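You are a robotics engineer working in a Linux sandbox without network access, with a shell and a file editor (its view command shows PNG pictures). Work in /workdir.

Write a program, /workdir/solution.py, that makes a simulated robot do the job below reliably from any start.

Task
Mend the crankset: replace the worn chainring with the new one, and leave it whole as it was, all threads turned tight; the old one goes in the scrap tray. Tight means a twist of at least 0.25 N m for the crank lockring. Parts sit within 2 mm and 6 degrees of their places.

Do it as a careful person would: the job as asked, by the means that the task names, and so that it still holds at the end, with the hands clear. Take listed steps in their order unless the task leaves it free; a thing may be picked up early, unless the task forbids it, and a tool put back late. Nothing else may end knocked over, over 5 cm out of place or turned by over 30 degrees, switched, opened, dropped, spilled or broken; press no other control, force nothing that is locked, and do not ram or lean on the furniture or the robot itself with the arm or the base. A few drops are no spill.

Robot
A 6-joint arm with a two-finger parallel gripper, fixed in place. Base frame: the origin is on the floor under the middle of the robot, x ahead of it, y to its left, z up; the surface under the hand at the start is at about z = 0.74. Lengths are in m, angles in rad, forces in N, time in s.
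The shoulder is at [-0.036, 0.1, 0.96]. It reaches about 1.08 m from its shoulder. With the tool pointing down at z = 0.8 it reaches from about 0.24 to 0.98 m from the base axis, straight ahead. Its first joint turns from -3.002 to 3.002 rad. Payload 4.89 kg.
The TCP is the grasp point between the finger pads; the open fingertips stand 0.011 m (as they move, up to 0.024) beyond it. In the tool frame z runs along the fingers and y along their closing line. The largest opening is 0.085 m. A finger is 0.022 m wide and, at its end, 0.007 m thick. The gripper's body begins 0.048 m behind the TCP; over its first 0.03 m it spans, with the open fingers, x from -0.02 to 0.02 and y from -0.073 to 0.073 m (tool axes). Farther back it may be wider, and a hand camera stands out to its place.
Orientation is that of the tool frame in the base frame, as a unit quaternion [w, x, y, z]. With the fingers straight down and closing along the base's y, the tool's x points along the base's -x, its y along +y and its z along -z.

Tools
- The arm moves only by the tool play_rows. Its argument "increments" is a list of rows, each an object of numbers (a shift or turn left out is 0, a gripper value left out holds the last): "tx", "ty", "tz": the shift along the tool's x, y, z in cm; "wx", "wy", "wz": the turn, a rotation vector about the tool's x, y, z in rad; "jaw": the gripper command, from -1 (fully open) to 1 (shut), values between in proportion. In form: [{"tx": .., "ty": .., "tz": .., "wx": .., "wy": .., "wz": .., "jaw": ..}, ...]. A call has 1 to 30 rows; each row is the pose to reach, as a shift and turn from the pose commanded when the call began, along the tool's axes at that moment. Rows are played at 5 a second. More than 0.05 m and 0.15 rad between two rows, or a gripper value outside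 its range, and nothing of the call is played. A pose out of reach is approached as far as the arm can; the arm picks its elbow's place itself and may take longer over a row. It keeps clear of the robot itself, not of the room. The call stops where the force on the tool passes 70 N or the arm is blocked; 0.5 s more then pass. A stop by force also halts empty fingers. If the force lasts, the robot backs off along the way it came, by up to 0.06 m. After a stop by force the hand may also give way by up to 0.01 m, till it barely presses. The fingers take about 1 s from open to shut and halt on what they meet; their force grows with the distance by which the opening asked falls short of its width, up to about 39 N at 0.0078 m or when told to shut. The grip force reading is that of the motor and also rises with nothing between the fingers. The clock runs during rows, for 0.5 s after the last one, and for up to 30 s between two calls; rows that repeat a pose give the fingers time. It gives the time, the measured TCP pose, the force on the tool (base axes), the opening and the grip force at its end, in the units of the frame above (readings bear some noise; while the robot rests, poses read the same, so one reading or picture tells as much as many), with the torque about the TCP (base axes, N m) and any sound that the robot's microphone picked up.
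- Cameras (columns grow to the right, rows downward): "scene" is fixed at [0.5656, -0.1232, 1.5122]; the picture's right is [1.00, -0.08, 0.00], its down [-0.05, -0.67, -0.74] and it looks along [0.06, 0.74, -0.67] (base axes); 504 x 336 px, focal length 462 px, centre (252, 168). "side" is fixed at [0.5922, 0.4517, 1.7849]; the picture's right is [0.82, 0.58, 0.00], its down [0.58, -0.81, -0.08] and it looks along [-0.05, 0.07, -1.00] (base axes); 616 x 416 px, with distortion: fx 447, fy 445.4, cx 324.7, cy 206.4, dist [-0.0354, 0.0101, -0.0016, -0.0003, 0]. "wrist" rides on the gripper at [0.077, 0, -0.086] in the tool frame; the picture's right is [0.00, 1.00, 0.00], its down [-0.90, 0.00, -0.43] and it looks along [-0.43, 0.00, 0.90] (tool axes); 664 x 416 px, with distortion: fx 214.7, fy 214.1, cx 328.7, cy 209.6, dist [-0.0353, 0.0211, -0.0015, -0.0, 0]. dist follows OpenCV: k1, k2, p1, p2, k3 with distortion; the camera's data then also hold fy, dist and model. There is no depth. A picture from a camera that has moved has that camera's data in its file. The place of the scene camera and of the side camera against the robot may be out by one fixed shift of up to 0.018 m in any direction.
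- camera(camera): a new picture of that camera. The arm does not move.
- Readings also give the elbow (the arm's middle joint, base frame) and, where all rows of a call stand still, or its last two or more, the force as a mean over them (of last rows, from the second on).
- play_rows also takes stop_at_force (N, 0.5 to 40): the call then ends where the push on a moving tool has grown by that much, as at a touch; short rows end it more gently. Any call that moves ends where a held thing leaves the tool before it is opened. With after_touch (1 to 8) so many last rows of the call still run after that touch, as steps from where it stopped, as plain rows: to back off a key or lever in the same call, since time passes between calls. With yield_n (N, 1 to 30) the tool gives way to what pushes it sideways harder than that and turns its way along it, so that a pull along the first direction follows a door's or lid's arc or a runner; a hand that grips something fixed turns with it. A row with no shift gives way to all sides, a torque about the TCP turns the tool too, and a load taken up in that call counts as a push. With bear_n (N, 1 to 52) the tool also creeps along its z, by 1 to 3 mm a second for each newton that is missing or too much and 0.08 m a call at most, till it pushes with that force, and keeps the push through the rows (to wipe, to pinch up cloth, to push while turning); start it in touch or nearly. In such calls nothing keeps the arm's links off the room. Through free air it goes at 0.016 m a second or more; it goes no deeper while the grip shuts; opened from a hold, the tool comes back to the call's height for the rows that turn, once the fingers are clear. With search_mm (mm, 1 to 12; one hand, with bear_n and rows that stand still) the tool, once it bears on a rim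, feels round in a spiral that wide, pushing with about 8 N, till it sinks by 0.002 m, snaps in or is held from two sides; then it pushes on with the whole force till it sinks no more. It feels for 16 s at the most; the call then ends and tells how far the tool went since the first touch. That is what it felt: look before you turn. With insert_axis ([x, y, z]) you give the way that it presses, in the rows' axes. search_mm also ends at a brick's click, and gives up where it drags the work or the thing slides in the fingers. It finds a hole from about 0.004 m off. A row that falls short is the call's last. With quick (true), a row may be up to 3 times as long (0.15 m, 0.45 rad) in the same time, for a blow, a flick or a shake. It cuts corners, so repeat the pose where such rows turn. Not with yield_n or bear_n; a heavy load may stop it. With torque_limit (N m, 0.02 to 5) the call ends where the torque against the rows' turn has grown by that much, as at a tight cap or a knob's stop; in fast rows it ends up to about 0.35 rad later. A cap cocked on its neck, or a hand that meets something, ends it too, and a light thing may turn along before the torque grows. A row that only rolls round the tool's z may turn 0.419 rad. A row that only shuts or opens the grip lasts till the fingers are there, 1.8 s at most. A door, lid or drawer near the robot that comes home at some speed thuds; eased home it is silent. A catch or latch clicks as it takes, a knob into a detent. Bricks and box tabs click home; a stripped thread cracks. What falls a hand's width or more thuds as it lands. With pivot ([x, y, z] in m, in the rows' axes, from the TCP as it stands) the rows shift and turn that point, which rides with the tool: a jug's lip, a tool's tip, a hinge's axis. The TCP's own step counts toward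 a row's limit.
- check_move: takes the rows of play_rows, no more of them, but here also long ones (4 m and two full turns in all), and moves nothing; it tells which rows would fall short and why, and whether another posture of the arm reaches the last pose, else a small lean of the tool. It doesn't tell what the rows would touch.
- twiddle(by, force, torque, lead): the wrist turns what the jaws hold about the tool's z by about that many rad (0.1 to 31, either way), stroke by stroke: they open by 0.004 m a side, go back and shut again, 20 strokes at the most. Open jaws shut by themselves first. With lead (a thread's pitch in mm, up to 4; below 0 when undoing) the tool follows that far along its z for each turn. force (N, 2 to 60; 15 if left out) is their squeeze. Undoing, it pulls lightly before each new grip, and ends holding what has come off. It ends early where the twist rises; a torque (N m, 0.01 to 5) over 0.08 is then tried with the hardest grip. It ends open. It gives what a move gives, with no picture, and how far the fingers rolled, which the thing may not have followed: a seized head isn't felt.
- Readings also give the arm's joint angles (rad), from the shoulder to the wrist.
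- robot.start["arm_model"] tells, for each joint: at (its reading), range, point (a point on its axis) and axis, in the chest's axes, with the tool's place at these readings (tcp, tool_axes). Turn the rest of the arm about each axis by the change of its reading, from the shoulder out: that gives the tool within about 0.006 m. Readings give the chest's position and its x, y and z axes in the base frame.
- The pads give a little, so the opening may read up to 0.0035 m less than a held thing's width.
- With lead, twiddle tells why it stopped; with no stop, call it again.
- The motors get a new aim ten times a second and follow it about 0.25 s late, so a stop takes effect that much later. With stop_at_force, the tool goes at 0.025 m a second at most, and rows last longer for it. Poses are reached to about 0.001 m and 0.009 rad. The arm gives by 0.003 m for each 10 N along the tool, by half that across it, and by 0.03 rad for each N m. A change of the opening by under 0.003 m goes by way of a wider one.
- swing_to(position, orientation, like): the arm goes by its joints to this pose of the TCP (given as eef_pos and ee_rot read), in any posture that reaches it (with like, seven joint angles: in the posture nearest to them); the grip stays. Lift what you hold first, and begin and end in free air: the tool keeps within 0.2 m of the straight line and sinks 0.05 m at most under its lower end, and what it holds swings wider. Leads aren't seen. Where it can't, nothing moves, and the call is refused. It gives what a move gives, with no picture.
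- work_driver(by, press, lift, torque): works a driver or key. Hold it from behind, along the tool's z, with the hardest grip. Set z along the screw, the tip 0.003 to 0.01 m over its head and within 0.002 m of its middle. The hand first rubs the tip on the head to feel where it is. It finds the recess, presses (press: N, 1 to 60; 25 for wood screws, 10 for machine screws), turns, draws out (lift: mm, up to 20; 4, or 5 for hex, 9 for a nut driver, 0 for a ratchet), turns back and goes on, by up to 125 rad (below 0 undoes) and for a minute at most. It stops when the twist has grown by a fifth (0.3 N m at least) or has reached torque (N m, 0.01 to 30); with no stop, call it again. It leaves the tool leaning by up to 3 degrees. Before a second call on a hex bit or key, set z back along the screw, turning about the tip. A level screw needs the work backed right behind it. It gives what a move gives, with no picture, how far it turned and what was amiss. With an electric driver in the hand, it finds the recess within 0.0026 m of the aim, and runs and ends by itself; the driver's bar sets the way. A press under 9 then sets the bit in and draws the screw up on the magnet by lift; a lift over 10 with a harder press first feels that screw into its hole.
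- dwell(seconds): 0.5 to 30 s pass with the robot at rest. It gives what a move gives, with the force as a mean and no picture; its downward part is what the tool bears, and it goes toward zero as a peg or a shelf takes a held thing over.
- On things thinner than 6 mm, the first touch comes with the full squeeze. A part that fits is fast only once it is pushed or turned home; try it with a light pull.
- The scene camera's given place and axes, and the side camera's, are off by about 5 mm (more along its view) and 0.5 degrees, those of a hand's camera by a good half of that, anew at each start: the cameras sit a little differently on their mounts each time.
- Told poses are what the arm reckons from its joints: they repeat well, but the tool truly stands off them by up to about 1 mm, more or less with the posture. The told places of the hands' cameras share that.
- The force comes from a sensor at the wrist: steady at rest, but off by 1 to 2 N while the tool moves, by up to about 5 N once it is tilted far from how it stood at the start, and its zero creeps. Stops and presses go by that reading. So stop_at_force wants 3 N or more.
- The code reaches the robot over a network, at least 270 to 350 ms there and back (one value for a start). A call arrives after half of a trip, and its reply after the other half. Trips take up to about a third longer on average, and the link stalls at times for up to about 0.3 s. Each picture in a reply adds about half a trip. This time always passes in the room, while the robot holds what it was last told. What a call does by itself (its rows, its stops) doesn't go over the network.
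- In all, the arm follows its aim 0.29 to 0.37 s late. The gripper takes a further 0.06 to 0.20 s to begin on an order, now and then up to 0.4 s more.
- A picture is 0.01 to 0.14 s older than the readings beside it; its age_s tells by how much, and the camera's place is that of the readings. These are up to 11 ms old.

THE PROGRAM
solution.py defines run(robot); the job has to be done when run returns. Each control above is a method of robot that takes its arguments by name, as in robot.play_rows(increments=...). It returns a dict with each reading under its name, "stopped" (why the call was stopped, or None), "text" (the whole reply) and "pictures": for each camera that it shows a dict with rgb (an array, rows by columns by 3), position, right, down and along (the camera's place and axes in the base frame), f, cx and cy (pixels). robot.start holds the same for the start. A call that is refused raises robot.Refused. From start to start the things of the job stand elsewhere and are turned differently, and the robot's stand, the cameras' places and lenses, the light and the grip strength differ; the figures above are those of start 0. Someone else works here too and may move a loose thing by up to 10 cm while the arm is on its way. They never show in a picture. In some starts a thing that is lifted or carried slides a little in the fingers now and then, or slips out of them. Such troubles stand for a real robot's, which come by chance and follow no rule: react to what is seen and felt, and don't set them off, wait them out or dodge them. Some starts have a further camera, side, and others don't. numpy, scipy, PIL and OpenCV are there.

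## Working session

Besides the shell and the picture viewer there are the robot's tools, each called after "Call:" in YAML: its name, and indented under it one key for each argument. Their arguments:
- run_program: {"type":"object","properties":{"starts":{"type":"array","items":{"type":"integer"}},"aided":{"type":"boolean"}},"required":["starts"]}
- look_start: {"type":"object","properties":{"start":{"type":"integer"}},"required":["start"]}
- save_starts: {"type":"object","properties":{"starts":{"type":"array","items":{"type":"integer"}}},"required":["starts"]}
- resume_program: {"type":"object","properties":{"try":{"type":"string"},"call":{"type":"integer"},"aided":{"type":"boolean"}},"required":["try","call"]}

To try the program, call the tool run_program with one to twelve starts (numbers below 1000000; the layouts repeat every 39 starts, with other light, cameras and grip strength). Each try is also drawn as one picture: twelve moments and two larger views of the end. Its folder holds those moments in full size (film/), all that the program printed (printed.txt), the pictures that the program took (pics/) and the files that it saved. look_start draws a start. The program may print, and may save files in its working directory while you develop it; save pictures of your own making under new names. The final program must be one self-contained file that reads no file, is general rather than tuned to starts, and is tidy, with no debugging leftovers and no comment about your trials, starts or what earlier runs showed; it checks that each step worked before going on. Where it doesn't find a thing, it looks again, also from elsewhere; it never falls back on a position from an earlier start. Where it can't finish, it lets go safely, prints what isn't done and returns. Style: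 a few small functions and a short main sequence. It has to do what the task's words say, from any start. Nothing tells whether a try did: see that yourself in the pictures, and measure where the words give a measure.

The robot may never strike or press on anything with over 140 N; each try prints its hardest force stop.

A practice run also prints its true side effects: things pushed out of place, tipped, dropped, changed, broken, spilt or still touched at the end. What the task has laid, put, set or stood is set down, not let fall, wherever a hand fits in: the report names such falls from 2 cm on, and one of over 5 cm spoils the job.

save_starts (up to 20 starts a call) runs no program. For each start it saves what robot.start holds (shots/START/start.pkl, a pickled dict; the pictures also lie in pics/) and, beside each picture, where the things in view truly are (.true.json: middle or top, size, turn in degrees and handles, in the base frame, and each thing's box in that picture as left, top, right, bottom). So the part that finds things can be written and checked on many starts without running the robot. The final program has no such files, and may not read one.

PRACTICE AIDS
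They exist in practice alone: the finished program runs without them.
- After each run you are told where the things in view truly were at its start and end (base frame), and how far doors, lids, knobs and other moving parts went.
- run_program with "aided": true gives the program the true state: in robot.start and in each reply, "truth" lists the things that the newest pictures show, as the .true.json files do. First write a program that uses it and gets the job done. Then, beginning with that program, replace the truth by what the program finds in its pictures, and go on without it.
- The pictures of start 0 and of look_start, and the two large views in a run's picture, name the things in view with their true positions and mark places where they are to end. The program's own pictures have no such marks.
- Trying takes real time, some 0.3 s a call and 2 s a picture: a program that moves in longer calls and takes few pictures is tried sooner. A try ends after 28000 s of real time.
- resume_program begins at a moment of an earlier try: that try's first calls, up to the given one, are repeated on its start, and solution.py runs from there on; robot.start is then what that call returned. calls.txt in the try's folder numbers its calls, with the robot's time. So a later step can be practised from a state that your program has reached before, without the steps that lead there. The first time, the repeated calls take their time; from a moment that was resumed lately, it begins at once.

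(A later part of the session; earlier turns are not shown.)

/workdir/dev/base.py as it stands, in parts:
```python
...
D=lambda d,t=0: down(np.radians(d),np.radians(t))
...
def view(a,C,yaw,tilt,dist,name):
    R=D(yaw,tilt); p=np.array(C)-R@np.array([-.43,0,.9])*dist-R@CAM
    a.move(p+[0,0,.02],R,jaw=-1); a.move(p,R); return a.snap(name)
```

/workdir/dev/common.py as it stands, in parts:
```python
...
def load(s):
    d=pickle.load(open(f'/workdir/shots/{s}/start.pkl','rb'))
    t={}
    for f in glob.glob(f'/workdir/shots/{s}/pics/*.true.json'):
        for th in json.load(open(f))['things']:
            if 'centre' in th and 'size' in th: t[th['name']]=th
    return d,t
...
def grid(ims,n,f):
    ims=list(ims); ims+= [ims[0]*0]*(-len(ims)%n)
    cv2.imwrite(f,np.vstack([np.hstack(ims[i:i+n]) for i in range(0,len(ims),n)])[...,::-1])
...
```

View /workdir/dev/a.png

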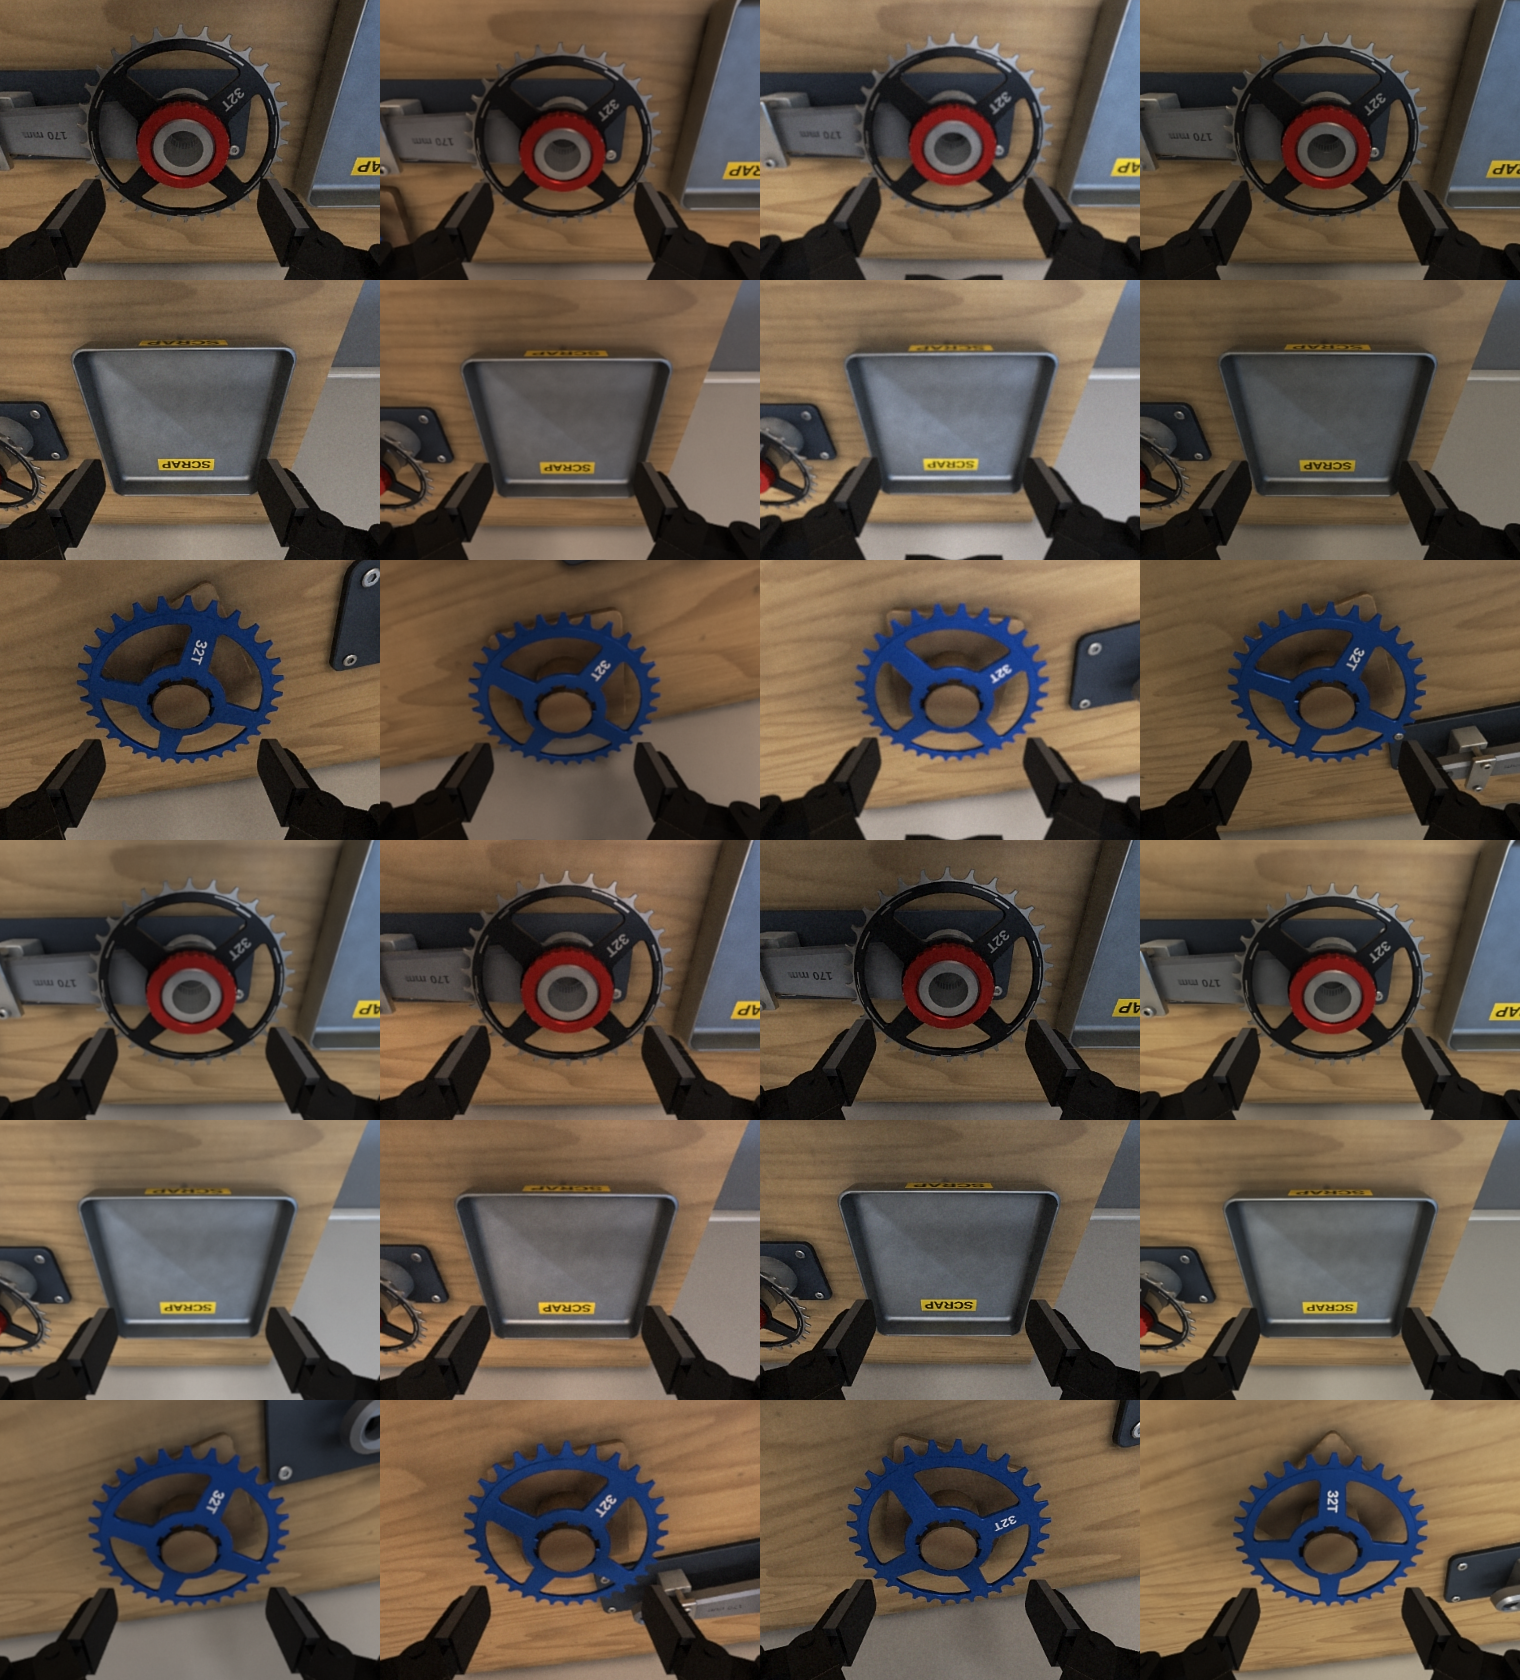

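```bash
cd /workdir/dev; cat > vis.py <<'E'
from dataclasses import dataclass
from itertools import product

import cv2
import numpy as np
from scipy.optimize import least_squares
from scipy.spatial.transform import Rotation

UP = np.array([0.0, 0.0, 1.0])

# ---------------------------------------------------------------- poses (4 x 4)

def pose(shift=(0, 0, 0), turn=(0, 0, 0)):
    T = np.eye(4)
    T[:3, :3] = Rotation.from_rotvec(np.array(turn, float)).as_matrix()
    T[:3, 3] = shift
    return T


def between(a, b):
    """Shift and rotation vector that lead from pose a to pose b, in a's axes."""
    T = np.linalg.inv(a) @ b
    return np.r_[T[:3, 3], Rotation.from_matrix(T[:3, :3]).as_rotvec()]


def nudged(T, step):
    return T @ pose(step[:3], step[3:6])


def heading(T):
    return np.arctan2(T[1, 0], T[0, 0])


def tilt(T):
    return np.arccos(min(1.0, abs(T[2, 2])))

# ---------------------------------------------------------------- the parts

def arc(radius, side, count, span=2 * np.pi):
    """Outline points as rows (x, y, nx, ny); the normals point out of the material."""
    a = ((np.arange(count) + 0.5) / count - 0.5) * span
    way = np.c_[np.cos(a), np.sin(a)]
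    return np.c_[radius * way, side * way]


def line(a, b, count):
    """A straight piece of outline with the material on its left."""
    way = np.subtract(b, a) / np.linalg.norm(np.subtract(b, a))
    return np.c_[np.linspace(a, b, count), np.tile([way[1], -way[0]], (count, 1))]


def fourfold(*pieces):
    quarter = np.vstack(pieces).view(complex)
    return np.vstack([quarter * 1j ** k for k in range(4)]).view(float)


def ramp(value, low, high):
    return np.clip((value - low) / (high - low), 0, 1)


def red(r, g, b):
    ratio = (r - g) / (r + g + 20)
    return ramp(ratio, 0.24, 0.42), ramp(ratio, 0.1, 0.6)


def blue(r, g, b):
    return ramp((b - (r + g) / 2) / (b + 25), 0.22, 0.4), b - (r + g) / 2


def black(r, g, b):
    bright = (r + g + b) / np.percentile(r + g + b, 70)
    return ramp(np.maximum(bright, 1.5 * np.maximum(r, b) / np.percentile(r + g + b, 70)), 0.55, 0.3), np.sqrt(bright)


def grey(r, g, b):
    likeness = ramp((r - b) / (r + b + 10), 0.22, 0.08)
    return likeness, likeness


@dataclass(eq=False)
class Part:
    name: str
    outline: np.ndarray
    thickness: float
    colour: object        # (r, g, b) -> likeness from 0 to 1, and an image for sharp edges
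    margin: float         # how far to either side of the outline the contrast holds
    turns: int            # headings worth trying in a quarter turn
    width: float = 0.0    # where the fingers take it


WINDOWS = fourfold(arc(0.030, 1, 10, 0.75), arc(0.054, -1, 18, 1.15),
                   line((0.0412, 0.0306), (0.0290, 0.0166), 9), line((0.0290, -0.0166), (0.0412, -0.0306), 9))
LOCKRING = Part("lockring", np.vstack([arc(0.0275, 1, 72), arc(0.0183, -1, 48)]), 0.009, red, 0.004, 1, 0.055)
WORN = Part("worn chainring", np.vstack([WINDOWS, arc(0.0602, 1, 96)]), 0.004, black, 0.002, 12, 0.060)
NEW = Part("new chainring", WINDOWS, 0.004, blue, 0.003, 12, 0.060)
TRAY = Part("scrap tray", fourfold(line((0.09, -0.075), (0.09, 0.075), 30)), 0.0, grey, 0.007, 15)

# ---------------------------------------------------------------- seeing

def sample(image, uv):
    uv = uv.astype(np.float32)
    return cv2.remap(image, uv[..., 0], uv[..., 1], cv2.INTER_LINEAR, borderMode=cv2.BORDER_REPLICATE)


def camera_pose(picture):
    T = pose(picture["position"])
    T[:3, :3] = Rotation.from_matrix(np.transpose([picture[k] for k in ("right", "down", "along")])).as_matrix()
    return T


class View:
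    """One picture, prepared for finding one part."""

    def __init__(self, picture, camera, part):
        self.picture, self.camera, self.part = picture, camera, part
        rgb = cv2.GaussianBlur(np.asarray(picture["rgb"], np.float32), (0, 0), 0.6)
        self.likeness, self.contrast = (np.float32(i) for i in part.colour(*cv2.split(rgb)))

    def project(self, points):
        p = self.picture
        local = (points - self.camera[:3, 3]) @ self.camera[:3, :3]
        x, y = (np.clip(local[..., i] / np.maximum(local[..., 2], 1e-3), -3, 3) for i in (0, 1))
        k1, k2, p1, p2, k3 = p.get("dist", np.zeros(5))
        r2 = x * x + y * y
        gain = 1 + r2 * (k1 + r2 * (k2 + r2 * k3)) + 2 * (p1 * y + p2 * x)
        return np.stack([p["f"] * (x * gain + p2 * r2) + p["cx"],
                         p.get("fy", p["f"]) * (y * gain + p1 * r2) + p["cy"]], -1)

    def silhouette(self, T):
        """The outline's points and normals in the part's axes: a wall in sight ends at its foot."""
        eye = (np.linalg.inv(T) @ self.camera)[:3, 3]
        xy, normal = np.hsplit(self.part.outline, 2)
        z = np.where(((eye[:2] - xy) * normal).sum(1) > 0, -0.5, 0.5) * self.part.thickness
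        return np.c_[xy, z], np.c_[normal, 0 * z], eye

    def edges(self, T, reach):
        """Outline points for which the picture has an edge within reach pixels, those edges, and their normals."""
        points, normals, _ = self.silhouette(T)
        uv = self.project(points @ T[:3, :3].T + T[:3, 3])
        along = self.project((points + 1e-4 * np.cross(UP, normals)) @ T[:3, :3].T + T[:3, 3]) - uv
        across = along[:, ::-1] * [-1, 1] / (np.linalg.norm(along, axis=1, keepdims=True) + 1e-9)
        steps = np.arange(-reach - 1, reach + 1.01, 0.25)

        def drop(image, gap):
            inner, outer = (sample(image, uv[:, None] + (steps + s)[:, None] * across[:, None]) for s in (-gap, gap))
            return inner - outer

        strength = np.maximum(drop(self.contrast, 0.75), 0) * (drop(self.likeness, 2.0) > 0.3)
        peak = steps[np.argmax(strength * np.exp(-0.3 * (steps / reach) ** 2), 1)]
        weight = strength ** 2 * (abs(steps - peak[:, None]) <= 1)
        offset = weight @ steps / (weight.sum(1) + 1e-12)
        good = (strength.max(1) > 0) & (abs(peak) <= reach)
        return points[good], (uv + offset[:, None] * across)[good], across[good]

    def misfit(self, T, edges):
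        points, uv, across = edges
        return ((self.project(points @ T[:3, :3].T + T[:3, 3]) - uv) * across).sum(1)

    def fit(self, T, level=False):
        """Pull pose T onto the picture's edges; gives the share of the outline that matches, and the pose."""
        hold = np.array([20, 20, 20, 1e4 if level else 3, 1e4 if level else 3, 3 if self.part.turns > 1 else 1e4])
        for reach in (7, 5, 3, 2, 2):
            edges = self.edges(T, reach)
            step = least_squares(lambda s: np.r_[self.misfit(nudged(T, s), edges), hold * s], np.zeros(6),
                                 loss="cauchy", f_scale=reach / 4, x_scale=[1, 1, 1, 30, 30, 30], max_nfev=12).x
            T = nudged(T, step * (hold < 1e4))
        return np.sum(abs(self.misfit(T, edges)) < 0.8) / len(self.part.outline), T

    def scan(self, plane, radius):
        """The best match of the outline on a plane, within radius of its origin: score and pose."""
        part, cell = self.part, self.part.margin * 0.6
        size = int(np.linalg.norm(part.outline[:, :2], axis=1).max() / cell) + 8
        ticks = np.arange(-int(radius / cell) - size, int(radius / cell) + size + 1) * cell
        flat = sample(self.likeness, self.project(np.dstack(np.meshgrid(ticks, ticks)) @ plane[:3, :2].T + plane[:3, 3]))
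        found = []
        for turn in np.arange(part.turns) * np.pi / 2 / part.turns:
            spin = pose(turn=(0, 0, turn))
            points, normals, eye = self.silhouette(plane @ spin)
            points = points - points[:, 2:] * np.clip(eye / eye[2], -2, 2)
            stencil = np.zeros((2 * size + 1,) * 2, np.float32)
            for side in (-1, 1):
                cells = np.rint((points + side * part.margin * normals) @ spin[:2, :3].T / cell).astype(int) + size
                np.add.at(stencil, (cells[:, 1], cells[:, 0]), -side / len(points))
            _, score, _, (col, row) = cv2.minMaxLoc(cv2.matchTemplate(flat, cv2.GaussianBlur(stencil, (0, 0), 0.7), cv2.TM_CCORR))
            found.append((score, plane @ pose((ticks[col + size], ticks[row + size], 0)) @ spin))
        return best(found)

    def search(self, planes, radius, level=False):
        rough = sorted((self.scan(plane, radius) for plane in planes), key=lambda match: -match[0])
        return best(self.fit(T, level) for _, T in rough[:1 + len(rough) // 12])


def best(matches):
    return max(matches, key=lambda match: match[0])
E
cat >> common.py <<'E'
def draw(v,T,z=3,box=None):
    pts,n,_=v.silhouette(T); uv=v.project(pts@T[:3,:3].T+T[:3,3]); e=v.edges(T,2)
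    im=cv2.resize((255*(v.picture['rgb']/255)**.7).astype(np.uint8),None,fx=z,fy=z,interpolation=cv2.INTER_CUBIC)
    for p in uv: cv2.circle(im,tuple(int(round(x)) for x in (p+.5)*z-.5),1,(255,0,255),-1)
    for p in e[1]: cv2.circle(im,tuple(int(round(x)) for x in (p+.5)*z-.5),1,(0,255,0),-1)
    if box:
        c=np.clip((v.project(T[:3,3])*z).astype(int),box,[im.shape[1]-box,im.shape[0]-box]); im=im[c[1]-box:c[1]+box,c[0]-box:c[0]+box]
    return im
np.set_printoptions(precision=2,suppress=True,linewidth=200)
def tru(r,name): return [t for t in r['truth'] if name in t['name']][0]
E
cat > t1.py <<'E'
from common import *; from vis import *; import time
ims=[]
for s in (0,2):
  for n,part in (('L0',WORN),('L3',WORN),('L1',WORN),('L0',LOCKRING),('N0',NEW),('T',TRAY)):
    r=pickle.load(open(f'../runs/011_start{s}/{n}.pkl','rb')); p=r['pictures']['wrist']
    t=tru(r,part.name); c=np.array(t.get('centre') or np.add(t['top'],[0,0,.026])); Tt=pose(c,(0,0,np.radians(t['yaw'])))
    t0=time.time(); v=View(p,camera_pose(p),part); sc0,T0=v.scan(pose(c+[.02,.01,0]),.06); sc,T=v.fit(T0)
    d=between(Tt,T); print(s,n,part.name,'%.2f %.2f'%(sc0,sc),d[:3]*1000,np.degrees(d[3:]),'%.2f'%(time.time()-t0))
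    if s==2: ims.append(draw(v,T,2.4,280))
grid(ims,3,'a.png')
E
python3 t1.py
```

```text
0 L0 worn chainring 0.41 0.17 [ 4.63 -5.88 -1.49] [ 0.15 -0.55 77.22] 0.07
0 L3 worn chainring 0.30 0.18 [-7.36 -1.78  1.12] [-9.29 -6.4  93.82] 0.06
0 L1 worn chainring 0.34 0.16 [ 5.61 -3.18 -2.84] [ -0.36   2.4  108.15] 0.06
0 L0 lockring 0.79 0.59 [ 4.43 -5.17  0.8 ] [ 2.41 -3.72 44.93] 0.04
0 N0 new chainring 0.49 0.43 [ 1.81 -7.52  1.26] [-0.37 -0.37 72.43] 0.04
0 T scrap tray 0.83 0.91 [ 5.17 -5.6   0.38] [ 0.04 -0.07 90.36] 0.03
2 L0 worn chainring 0.15 0.07 [-7.24 -2.47 -8.08] [ -2.71 -13.95  74.88] 0.06
2 L3 worn chainring 0.10 0.04 [20.77  2.57  1.54] [-14.53  14.03  84.98] 0.05
2 L1 worn chainring 0.17 0.04 [  1.51 -13.03   0.36] [ 7.79 -0.41 69.09] 0.05
2 L0 lockring 0.80 0.58 [-2.29 -2.45 -4.46] [ 8.13 -4.31 44.86] 0.03
2 N0 new chainring 0.45 0.46 [-2.27 -0.62 -4.23] [  0.67  -0.33 107.31] 0.05
2 T scrap tray 0.69 0.77 [-1.9  -1.75 -4.99] [ 0.66  0.14 89.96] 0.04
```

View /workdir/dev/a.png

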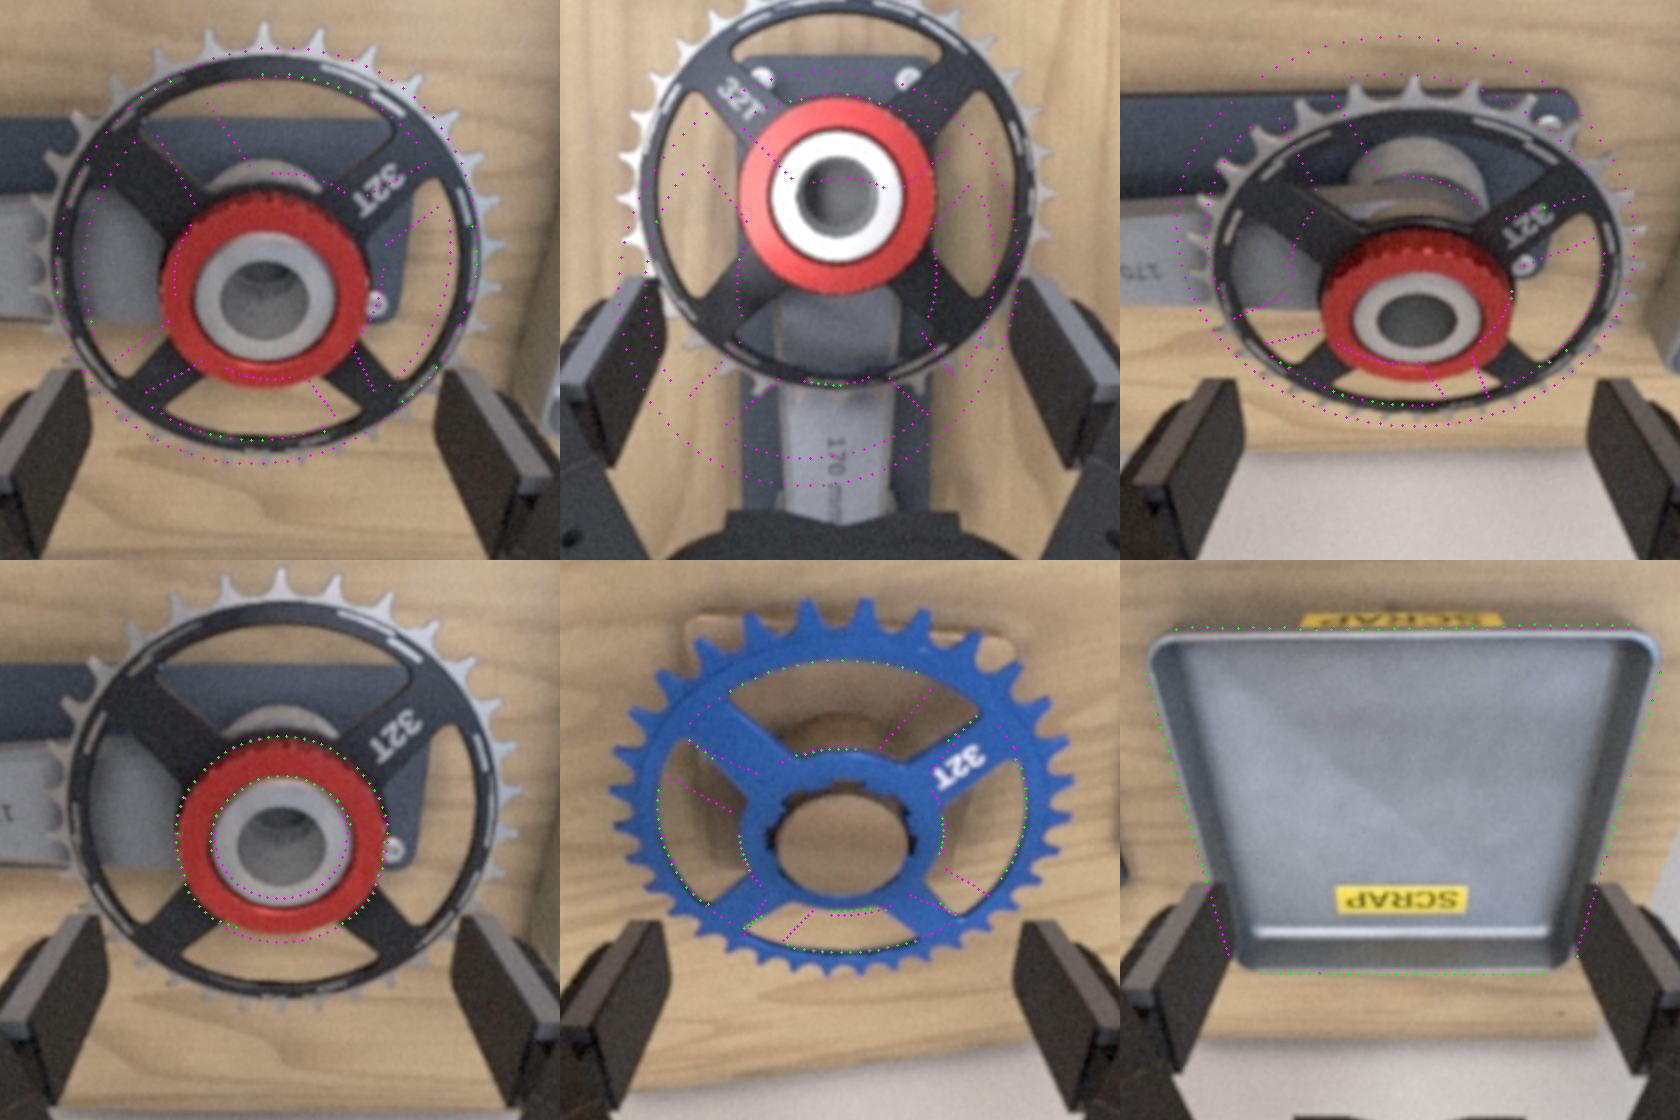

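```bash
cd /workdir/dev; python3 - <<'E'
import re
s=open('vis.py').read()
a=s.index('def arc('); b=s.index('def ramp(')
s=s[:a]+'''def arc(radius, side, wall, count, span=2 * np.pi):
    """Outline rows (x, y, normal x, normal y, foot z, top z); the normals point out of the material."""
    a = ((np.arange(count) + 0.5) / count - 0.5) * span
    way = np.c_[np.cos(a), np.sin(a)]
    return np.c_[radius * way, side * way, np.tile(wall, (count, 1))]


def line(a, b, wall, count):
    """A straight piece of outline with the material on its left."""
    way = np.subtract(b, a) / np.linalg.norm(np.subtract(b, a))
    return np.c_[np.linspace(a, b, count), np.tile([way[1], -way[0], *wall], (count, 1))]


def repeated(times, *pieces):
    """The pieces of outline, evenly repeated round the middle."""
    rows = np.vstack(pieces)
    spins = (pose(turn=UP * 2 * np.pi * k / times)[:2, :2] for k in range(times))
    return np.vstack([np.c_[rows[:, :2] @ spin, rows[:, 2:4] @ spin, rows[:, 4:]] for spin in spins])


'''+s[b:]
a=s.index('def black('); b=s.index('def grey(')
s=s[:a]+'''def black(r, g, b):
    bright = (np.maximum(r, b) + 3) / (np.percentile(r, 70) + 3)
    return ramp(np.log(bright), -0.3, -1.5), -np.sqrt(bright)


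'''+s[b:]
a=s.index('WINDOWS ='); b=s.index('# ---------------------------------------------------------------- seeing')
s=s[:a]+'''PLATE, COLLAR = (-0.002, 0.002), (-0.004, 0.004)
WINDOWS = repeated(4, arc(0.030, 1, PLATE, 10, 0.75), arc(0.054, -1, PLATE, 18, 1.15),
                   line((0.0290, 0.0166), (0.0412, 0.0306), PLATE, 9), line((0.0412, -0.0306), (0.0290, -0.0166), PLATE, 9))
KNURL = arc(0.0275, 1, COLLAR, 72)
LOCKRING = Part("lockring", np.vstack([KNURL, arc(0.0183, -1, COLLAR, 48)]), 0.009, red, 0.004, 1, 0.055)
MOUNTED = Part("lockring", np.vstack([KNURL, arc(0.0180, -1, (0.004, 0.004), 48)]), 0.009, red, 0.004, 1, 0.055)
WORN = Part("worn chainring", np.vstack([WINDOWS, arc(0.0602, 1, (0.001, 0.002), 96)]), 0.004, black, 0.002, 12, 0.060)
NEW = Part("new chainring", WINDOWS, 0.004, blue, 0.003, 12, 0.060)
TRAY = Part("scrap tray", repeated(4, line((0.09, -0.075), (0.09, 0.075), (0, 0), 30)), 0.0, grey, 0.007, 15)

'''+s[b:]
s=s.replace('''xy, normal = np.hsplit(self.part.outline, 2)
        z = np.where(((eye[:2] - xy) * normal).sum(1) > 0, -0.5, 0.5) * self.part.thickness''','''xy, normal, wall = np.hsplit(self.part.outline, 3)
        z = np.where(((eye[:2] - xy) * normal).sum(1) > 0, *wall.T)''')
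open('vis.py','w').write(s)
E
sed -i "s/('L0',LOCKRING)/('L0',MOUNTED)/" t1.py; python3 t1.py
```

```text
0 L0 worn chainring 0.50 0.50 [ 4.25 -4.39 -0.1 ] [-0.37 -0.51 89.99] 0.06
0 L3 worn chainring 0.39 0.46 [-4.13 -4.09  1.4 ] [ 0.22  0.37 90.24] 0.05
0 L1 worn chainring 0.48 0.52 [ 4.28 -3.59 -1.69] [-0.33 -0.09 90.58] 0.05
0 L0 lockring 0.88 0.74 [ 4.32 -5.74  2.98] [ 5.18 -3.1  45.03] 0.04
0 N0 new chainring 0.82 0.62 [ 1.88 -7.34  0.99] [-0.32 -0.52 90.04] 0.04
0 T scrap tray 0.83 0.91 [ 5.17 -5.6   0.38] [ 0.04 -0.07 90.36] 0.03
2 L0 worn chainring 0.21 0.47 [-2.58 -0.77 -8.26] [-0.46  0.28 90.15] 0.05
2 L3 worn chainring 0.12 0.42 [-3.99  1.06 -6.33] [ 0.61  2.44 89.94] 0.06
2 L1 worn chainring 0.18 0.21 [-3.5  -9.45 -5.97] [ 3.87 -4.01 81.36] 0.06
2 L0 lockring 0.86 0.75 [-2.32 -2.64 -4.26] [ 9.88 -3.54 44.99] 0.03
2 N0 new chainring 0.60 0.65 [-2.2  -0.37 -4.65] [ 1.04 -0.19 90.76] 0.04
2 T scrap tray 0.69 0.77 [-1.9  -1.75 -4.99] [ 0.66  0.14 89.96] 0.03
```

View /workdir/dev/a.png

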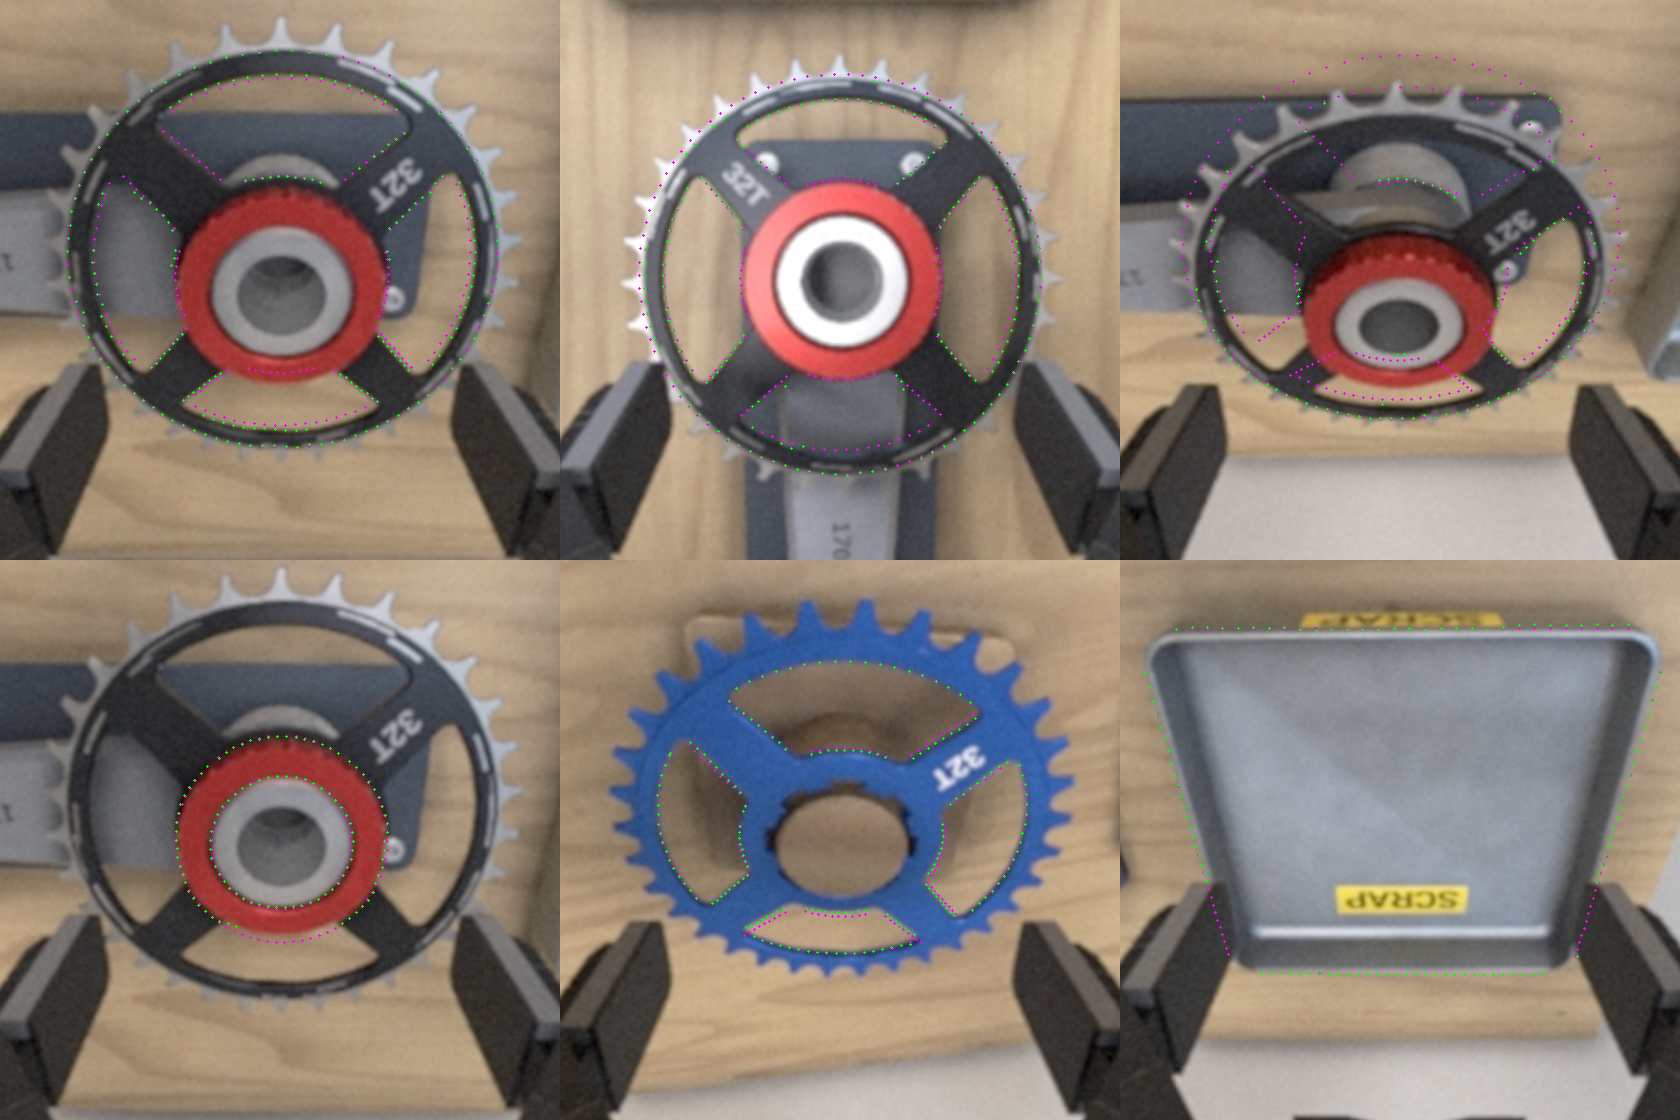

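```bash
cd /workdir/dev; cat > t2.py <<'E'
from common import *; from vis import *; import vis, sys
def spokes(h1,h2,wall):
    f=lambda r,h:np.array([r+h,r-h])/2**.5
    a,b=f(.033,h1),f(.050,h2); m=np.array([1,-1])
    return np.vstack([line(a,b,wall,9),line(b*m,a*m,wall,9)])
names='hub win h1 h2 lo hi  hubw winw h1w h2w low hiw rim rlo rhi  kn klo khi inr ilo ihi'.split()
g=np.array([30,54,8.8,7.5,-2,2, 30,54,8.8,7.5,-2,2,59.5,1,2, 27.5,2.5,10,18,10,10.])
def geo(g):
    G=dict(zip(names,g/1000)); 
    def W(x):
        w=(G['lo'+x],G['hi'+x]); return repeated(4,arc(G['hub'+x],1,w,10,.75),arc(G['win'+x],-1,w,18,1.15),spokes(G['h1'+x],G['h2'+x],w))
    return {NEW:W(''),WORN:np.vstack([W('w'),arc(G['rim'],1,(G['rlo'],G['rhi']),96)]),MOUNTED:np.vstack([arc(G['kn'],1,(G['klo'],G['khi']),72),arc(G['inr'],-1,(G['ilo'],G['ihi']),48)])}
def setg(g):
    for p,o in geo(g).items(): p.outline=o
setg(g)
S=(0,1,2,4,7,8,22,24); D=[]
for s in S:
    obs=[];X=None
    for n in ['L0','Lfar']+[f'L{k}' for k in range(1,9)]+['Nfar','N0','N1']:
        r=pickle.load(open(f'../runs/011_start{s}/{n}.pkl','rb')); p=r['pictures']['wrist']
        if n=='L0':
            t=tru(r,'worn'); TL=pose(t['centre'],(0,0,np.radians(45)))
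            v=View(p,camera_pose(p),WORN); sc,T=v.search([pose(TL[:3,3]+UP*z) for z in np.arange(-.012,.013,.003)],.03,True)
            X=pose(camera_pose(p)[:3,:3].T@(TL-T)[:3,3])
        if n=='Nfar': t=tru(r,'new'); TN=pose(t['centre'],(0,0,np.radians(t['yaw'])))
        obs.append(dict(n=n,r=r,C=camera_pose(p),v=[View(p,None,q) for q in ((WORN,MOUNTED) if n[0]=='L' else (NEW,))],e=np.zeros(6)))
    D.append(dict(obs=obs,x=between(np.eye(4),X),L=TL,N=TN,dL=np.zeros(6),dN=np.zeros(6)))
ng=len(g); per=18+13*6; NP=ng+per*len(S)
for it,reach in enumerate((5,4,3,3,2,2,2,2,2)):
    H=np.zeros((NP,NP)); b=np.zeros(NP); allr=[]
    geos=[geo(g+np.eye(ng)[i]*1e-3) for i in range(ng)]
    def prior(i,val,sig):
        for k,(a,c) in enumerate(zip(val,sig)): H[i+k,i+k]+=1/c**2; b[i+k]-=a/c**2
    for si,d in enumerate(D):
        o0=ng+per*si
        prior(o0,d['x'],[.01]*6); prior(o0+6,d['dL'],[2e-3,2e-3,5e-4,1e-3,1e-3,.02]); prior(o0+12,d['dN'],[2e-3,2e-3,5e-4,1e-3,1e-3,.02])
        for k,o in enumerate(d['obs']):
            prior(o0+18+6*k,o['e'],[2e-4]*3+[1.5e-3]*3); K=o['n'][0]
            for v in o['v']:
                def st(z):
                    v.camera=nudged(nudged(o['C'],d['x']+z[:6]),o['e']+z[12:]); return nudged(d[K],d['d'+K]+z[6:12])
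                T=st(np.zeros(18)); e=v.edges(T,reach); r0=v.misfit(T,e); allr+=list(r0)
                P=v.silhouette(T)[0]; idx=[np.argmin(abs(P-q).sum(1)) for q in e[0]]; keep=v.part.outline; J=[]
                for G in geos:
                    v.part.outline=G[v.part]; dP=np.clip(v.silhouette(T)[0][idx]-e[0],-2e-6,2e-6); J.append((v.misfit(T,(e[0]+dP,)+e[1:])-r0)/1e-3)
                v.part.outline=keep
                J+=[(v.misfit(st(np.eye(18)[i]*1e-6),e)-r0)/1e-6 for i in range(18)]; J=np.array(J)
                ii=np.r_[0:ng,o0:o0+6,o0+(6 if K=='L' else 12)+np.arange(6),o0+18+6*k+np.arange(6)]
                w=1/(1+(r0/(reach/4))**2)
                H[np.ix_(ii,ii)]+=(J*w)@J.T; b[ii]-=(J*w)@r0; st(np.zeros(18))
    prior(0,g*0,[1]*ng)
    for nm in('hi','hiw'): i=names.index(nm); prior(i,[g[i]-2],[.01])
    z=np.linalg.solve(H,b); g=g+z[:ng]; setg(g)
    for si,d in enumerate(D):
        q=z[ng+per*si:][:per].reshape(-1,6); d['x']+=q[0]; d['dL']+=q[1]; d['dN']+=q[2]
        for o,e in zip(d['obs'],q[3:]): o['e']+=e
print(len(allr),np.median(np.abs(allr)),{k:round(float(x),2) for k,x in zip(names,g)})
U=np.array([1000]*3+[57.3]*3)
for s,d in zip(S,D): print(s,d['x']*U,d['dL']*U,(d['dN']*U)[[0,1,2,5]],np.std([o['e'] for o in d['obs']],0)*U)
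ims=[]
for K,z,sel in (('L',.002,None),('N',.002,None),('L',.011,None),('N',.001,None)):
    acc=[]
    for d in D:
        for o in d['obs']:
            if o['n'][0]==K and 'far' not in o['n']:
                v=o['v'][0]; T=nudged(d[K],d['d'+K]); t=np.arange(-50,750)*1e-4; X,Y=np.meshgrid(t,t)
                acc.append(sample(v.picture['rgb'].astype(np.float32),v.project(np.dstack([X,Y,0*X+z])@T[:3,:3].T+T[:3,3])))
    im=(255*(np.median(acc,0)/255)**.7).astype(np.uint8)
    for k in range(0,800,50): 
        for j in range(0,800,50): cv2.circle(im,(k,j),2 if k%100==50 and j%100==50 else 1,(0,255,0),-1)
    ims.append(im)
grid(ims[2:],2,'a.png')
E
time python3 t2.py
```

```text
30989 0.21915180806148848 {'hub': 29.77, 'win': 53.97, 'h1': 8.47, 'h2': 7.12, 'lo': 0.08, 'hi': 2.0, 'hubw': 29.99, 'winw': 53.86, 'h1w': 8.43, 'h2w': 7.09, 'low': -0.2, 'hiw': 2.0, 'rim': 59.24, 'rlo': 1.74, 'rhi': 1.92, 'kn': 27.98, 'klo': 3.59, 'khi': 10.17, 'inr': 18.74, 'ilo': 10.15, 'ihi': 9.55}
0 [ 4.03  3.95  3.93 -0.15  0.16  0.23] [ 0.55  0.07 -0.23 -0.03 -0.04  0.04] [ 0.82 -0.   -0.24 -0.27] [0.04 0.05 0.06 0.03 0.02 0.01]
1 [ 3.8   0.46 -6.48  0.13 -0.19  0.19] [ 0.13 -0.96 -0.04 -0.01 -0.03 -0.05] [0.51 0.26 0.14 0.09] [0.05 0.05 0.06 0.03 0.02 0.  ]
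2 [-1.04  3.8  -4.82  0.03 -0.27 -0.09] [-0.57  0.82 -0.41  0.02  0.    0.06] [-0.31 -0.49  0.01 -0.19] [0.04 0.05 0.06 0.03 0.02 0.01]
4 [ 1.63  2.03 -0.64  0.    0.32  0.04] [ 0.61  0.3  -0.45 -0.01 -0.07 -0.08] [-0.54  0.87 -0.04 -0.26] [0.08 0.04 0.08 0.02 0.04 0.01]
7 [-1.7  -1.57 -0.07 -0.15  0.13  0.4 ] [ 0.58 -0.22 -0.57 -0.   -0.03  0.01] [ 0.51 -0.59 -0.25  0.44] [0.06 0.07 0.07 0.04 0.03 0.01]
8 [ 1.46 -0.14  2.88 -0.08  0.14  0.06] [ 0.55  0.95 -0.35  0.03 -0.04 -0.09] [-0.47  0.27  0.05 -0.38] [0.04 0.05 0.08 0.03 0.01 0.01]
22 [-0.94  2.06  2.54 -0.4  -0.03 -0.15] [ 0.64 -1.43 -0.17 -0.01 -0.05 -0.11] [ 0.65  1.22  0.03 -0.57] [0.03 0.05 0.08 0.03 0.01 0.01]
24 [-1.27 -2.66 -5.28 -0.16  0.17  0.17] [-0.76  0.04 -0.38  0.02  0.   -0.06] [-0.59 -1.34 -0.27  0.35] [0.05 0.06 0.08 0.03 0.02 0.01]
real	0m23.639s
user	0m21.224s
sys	0m2.957s
```

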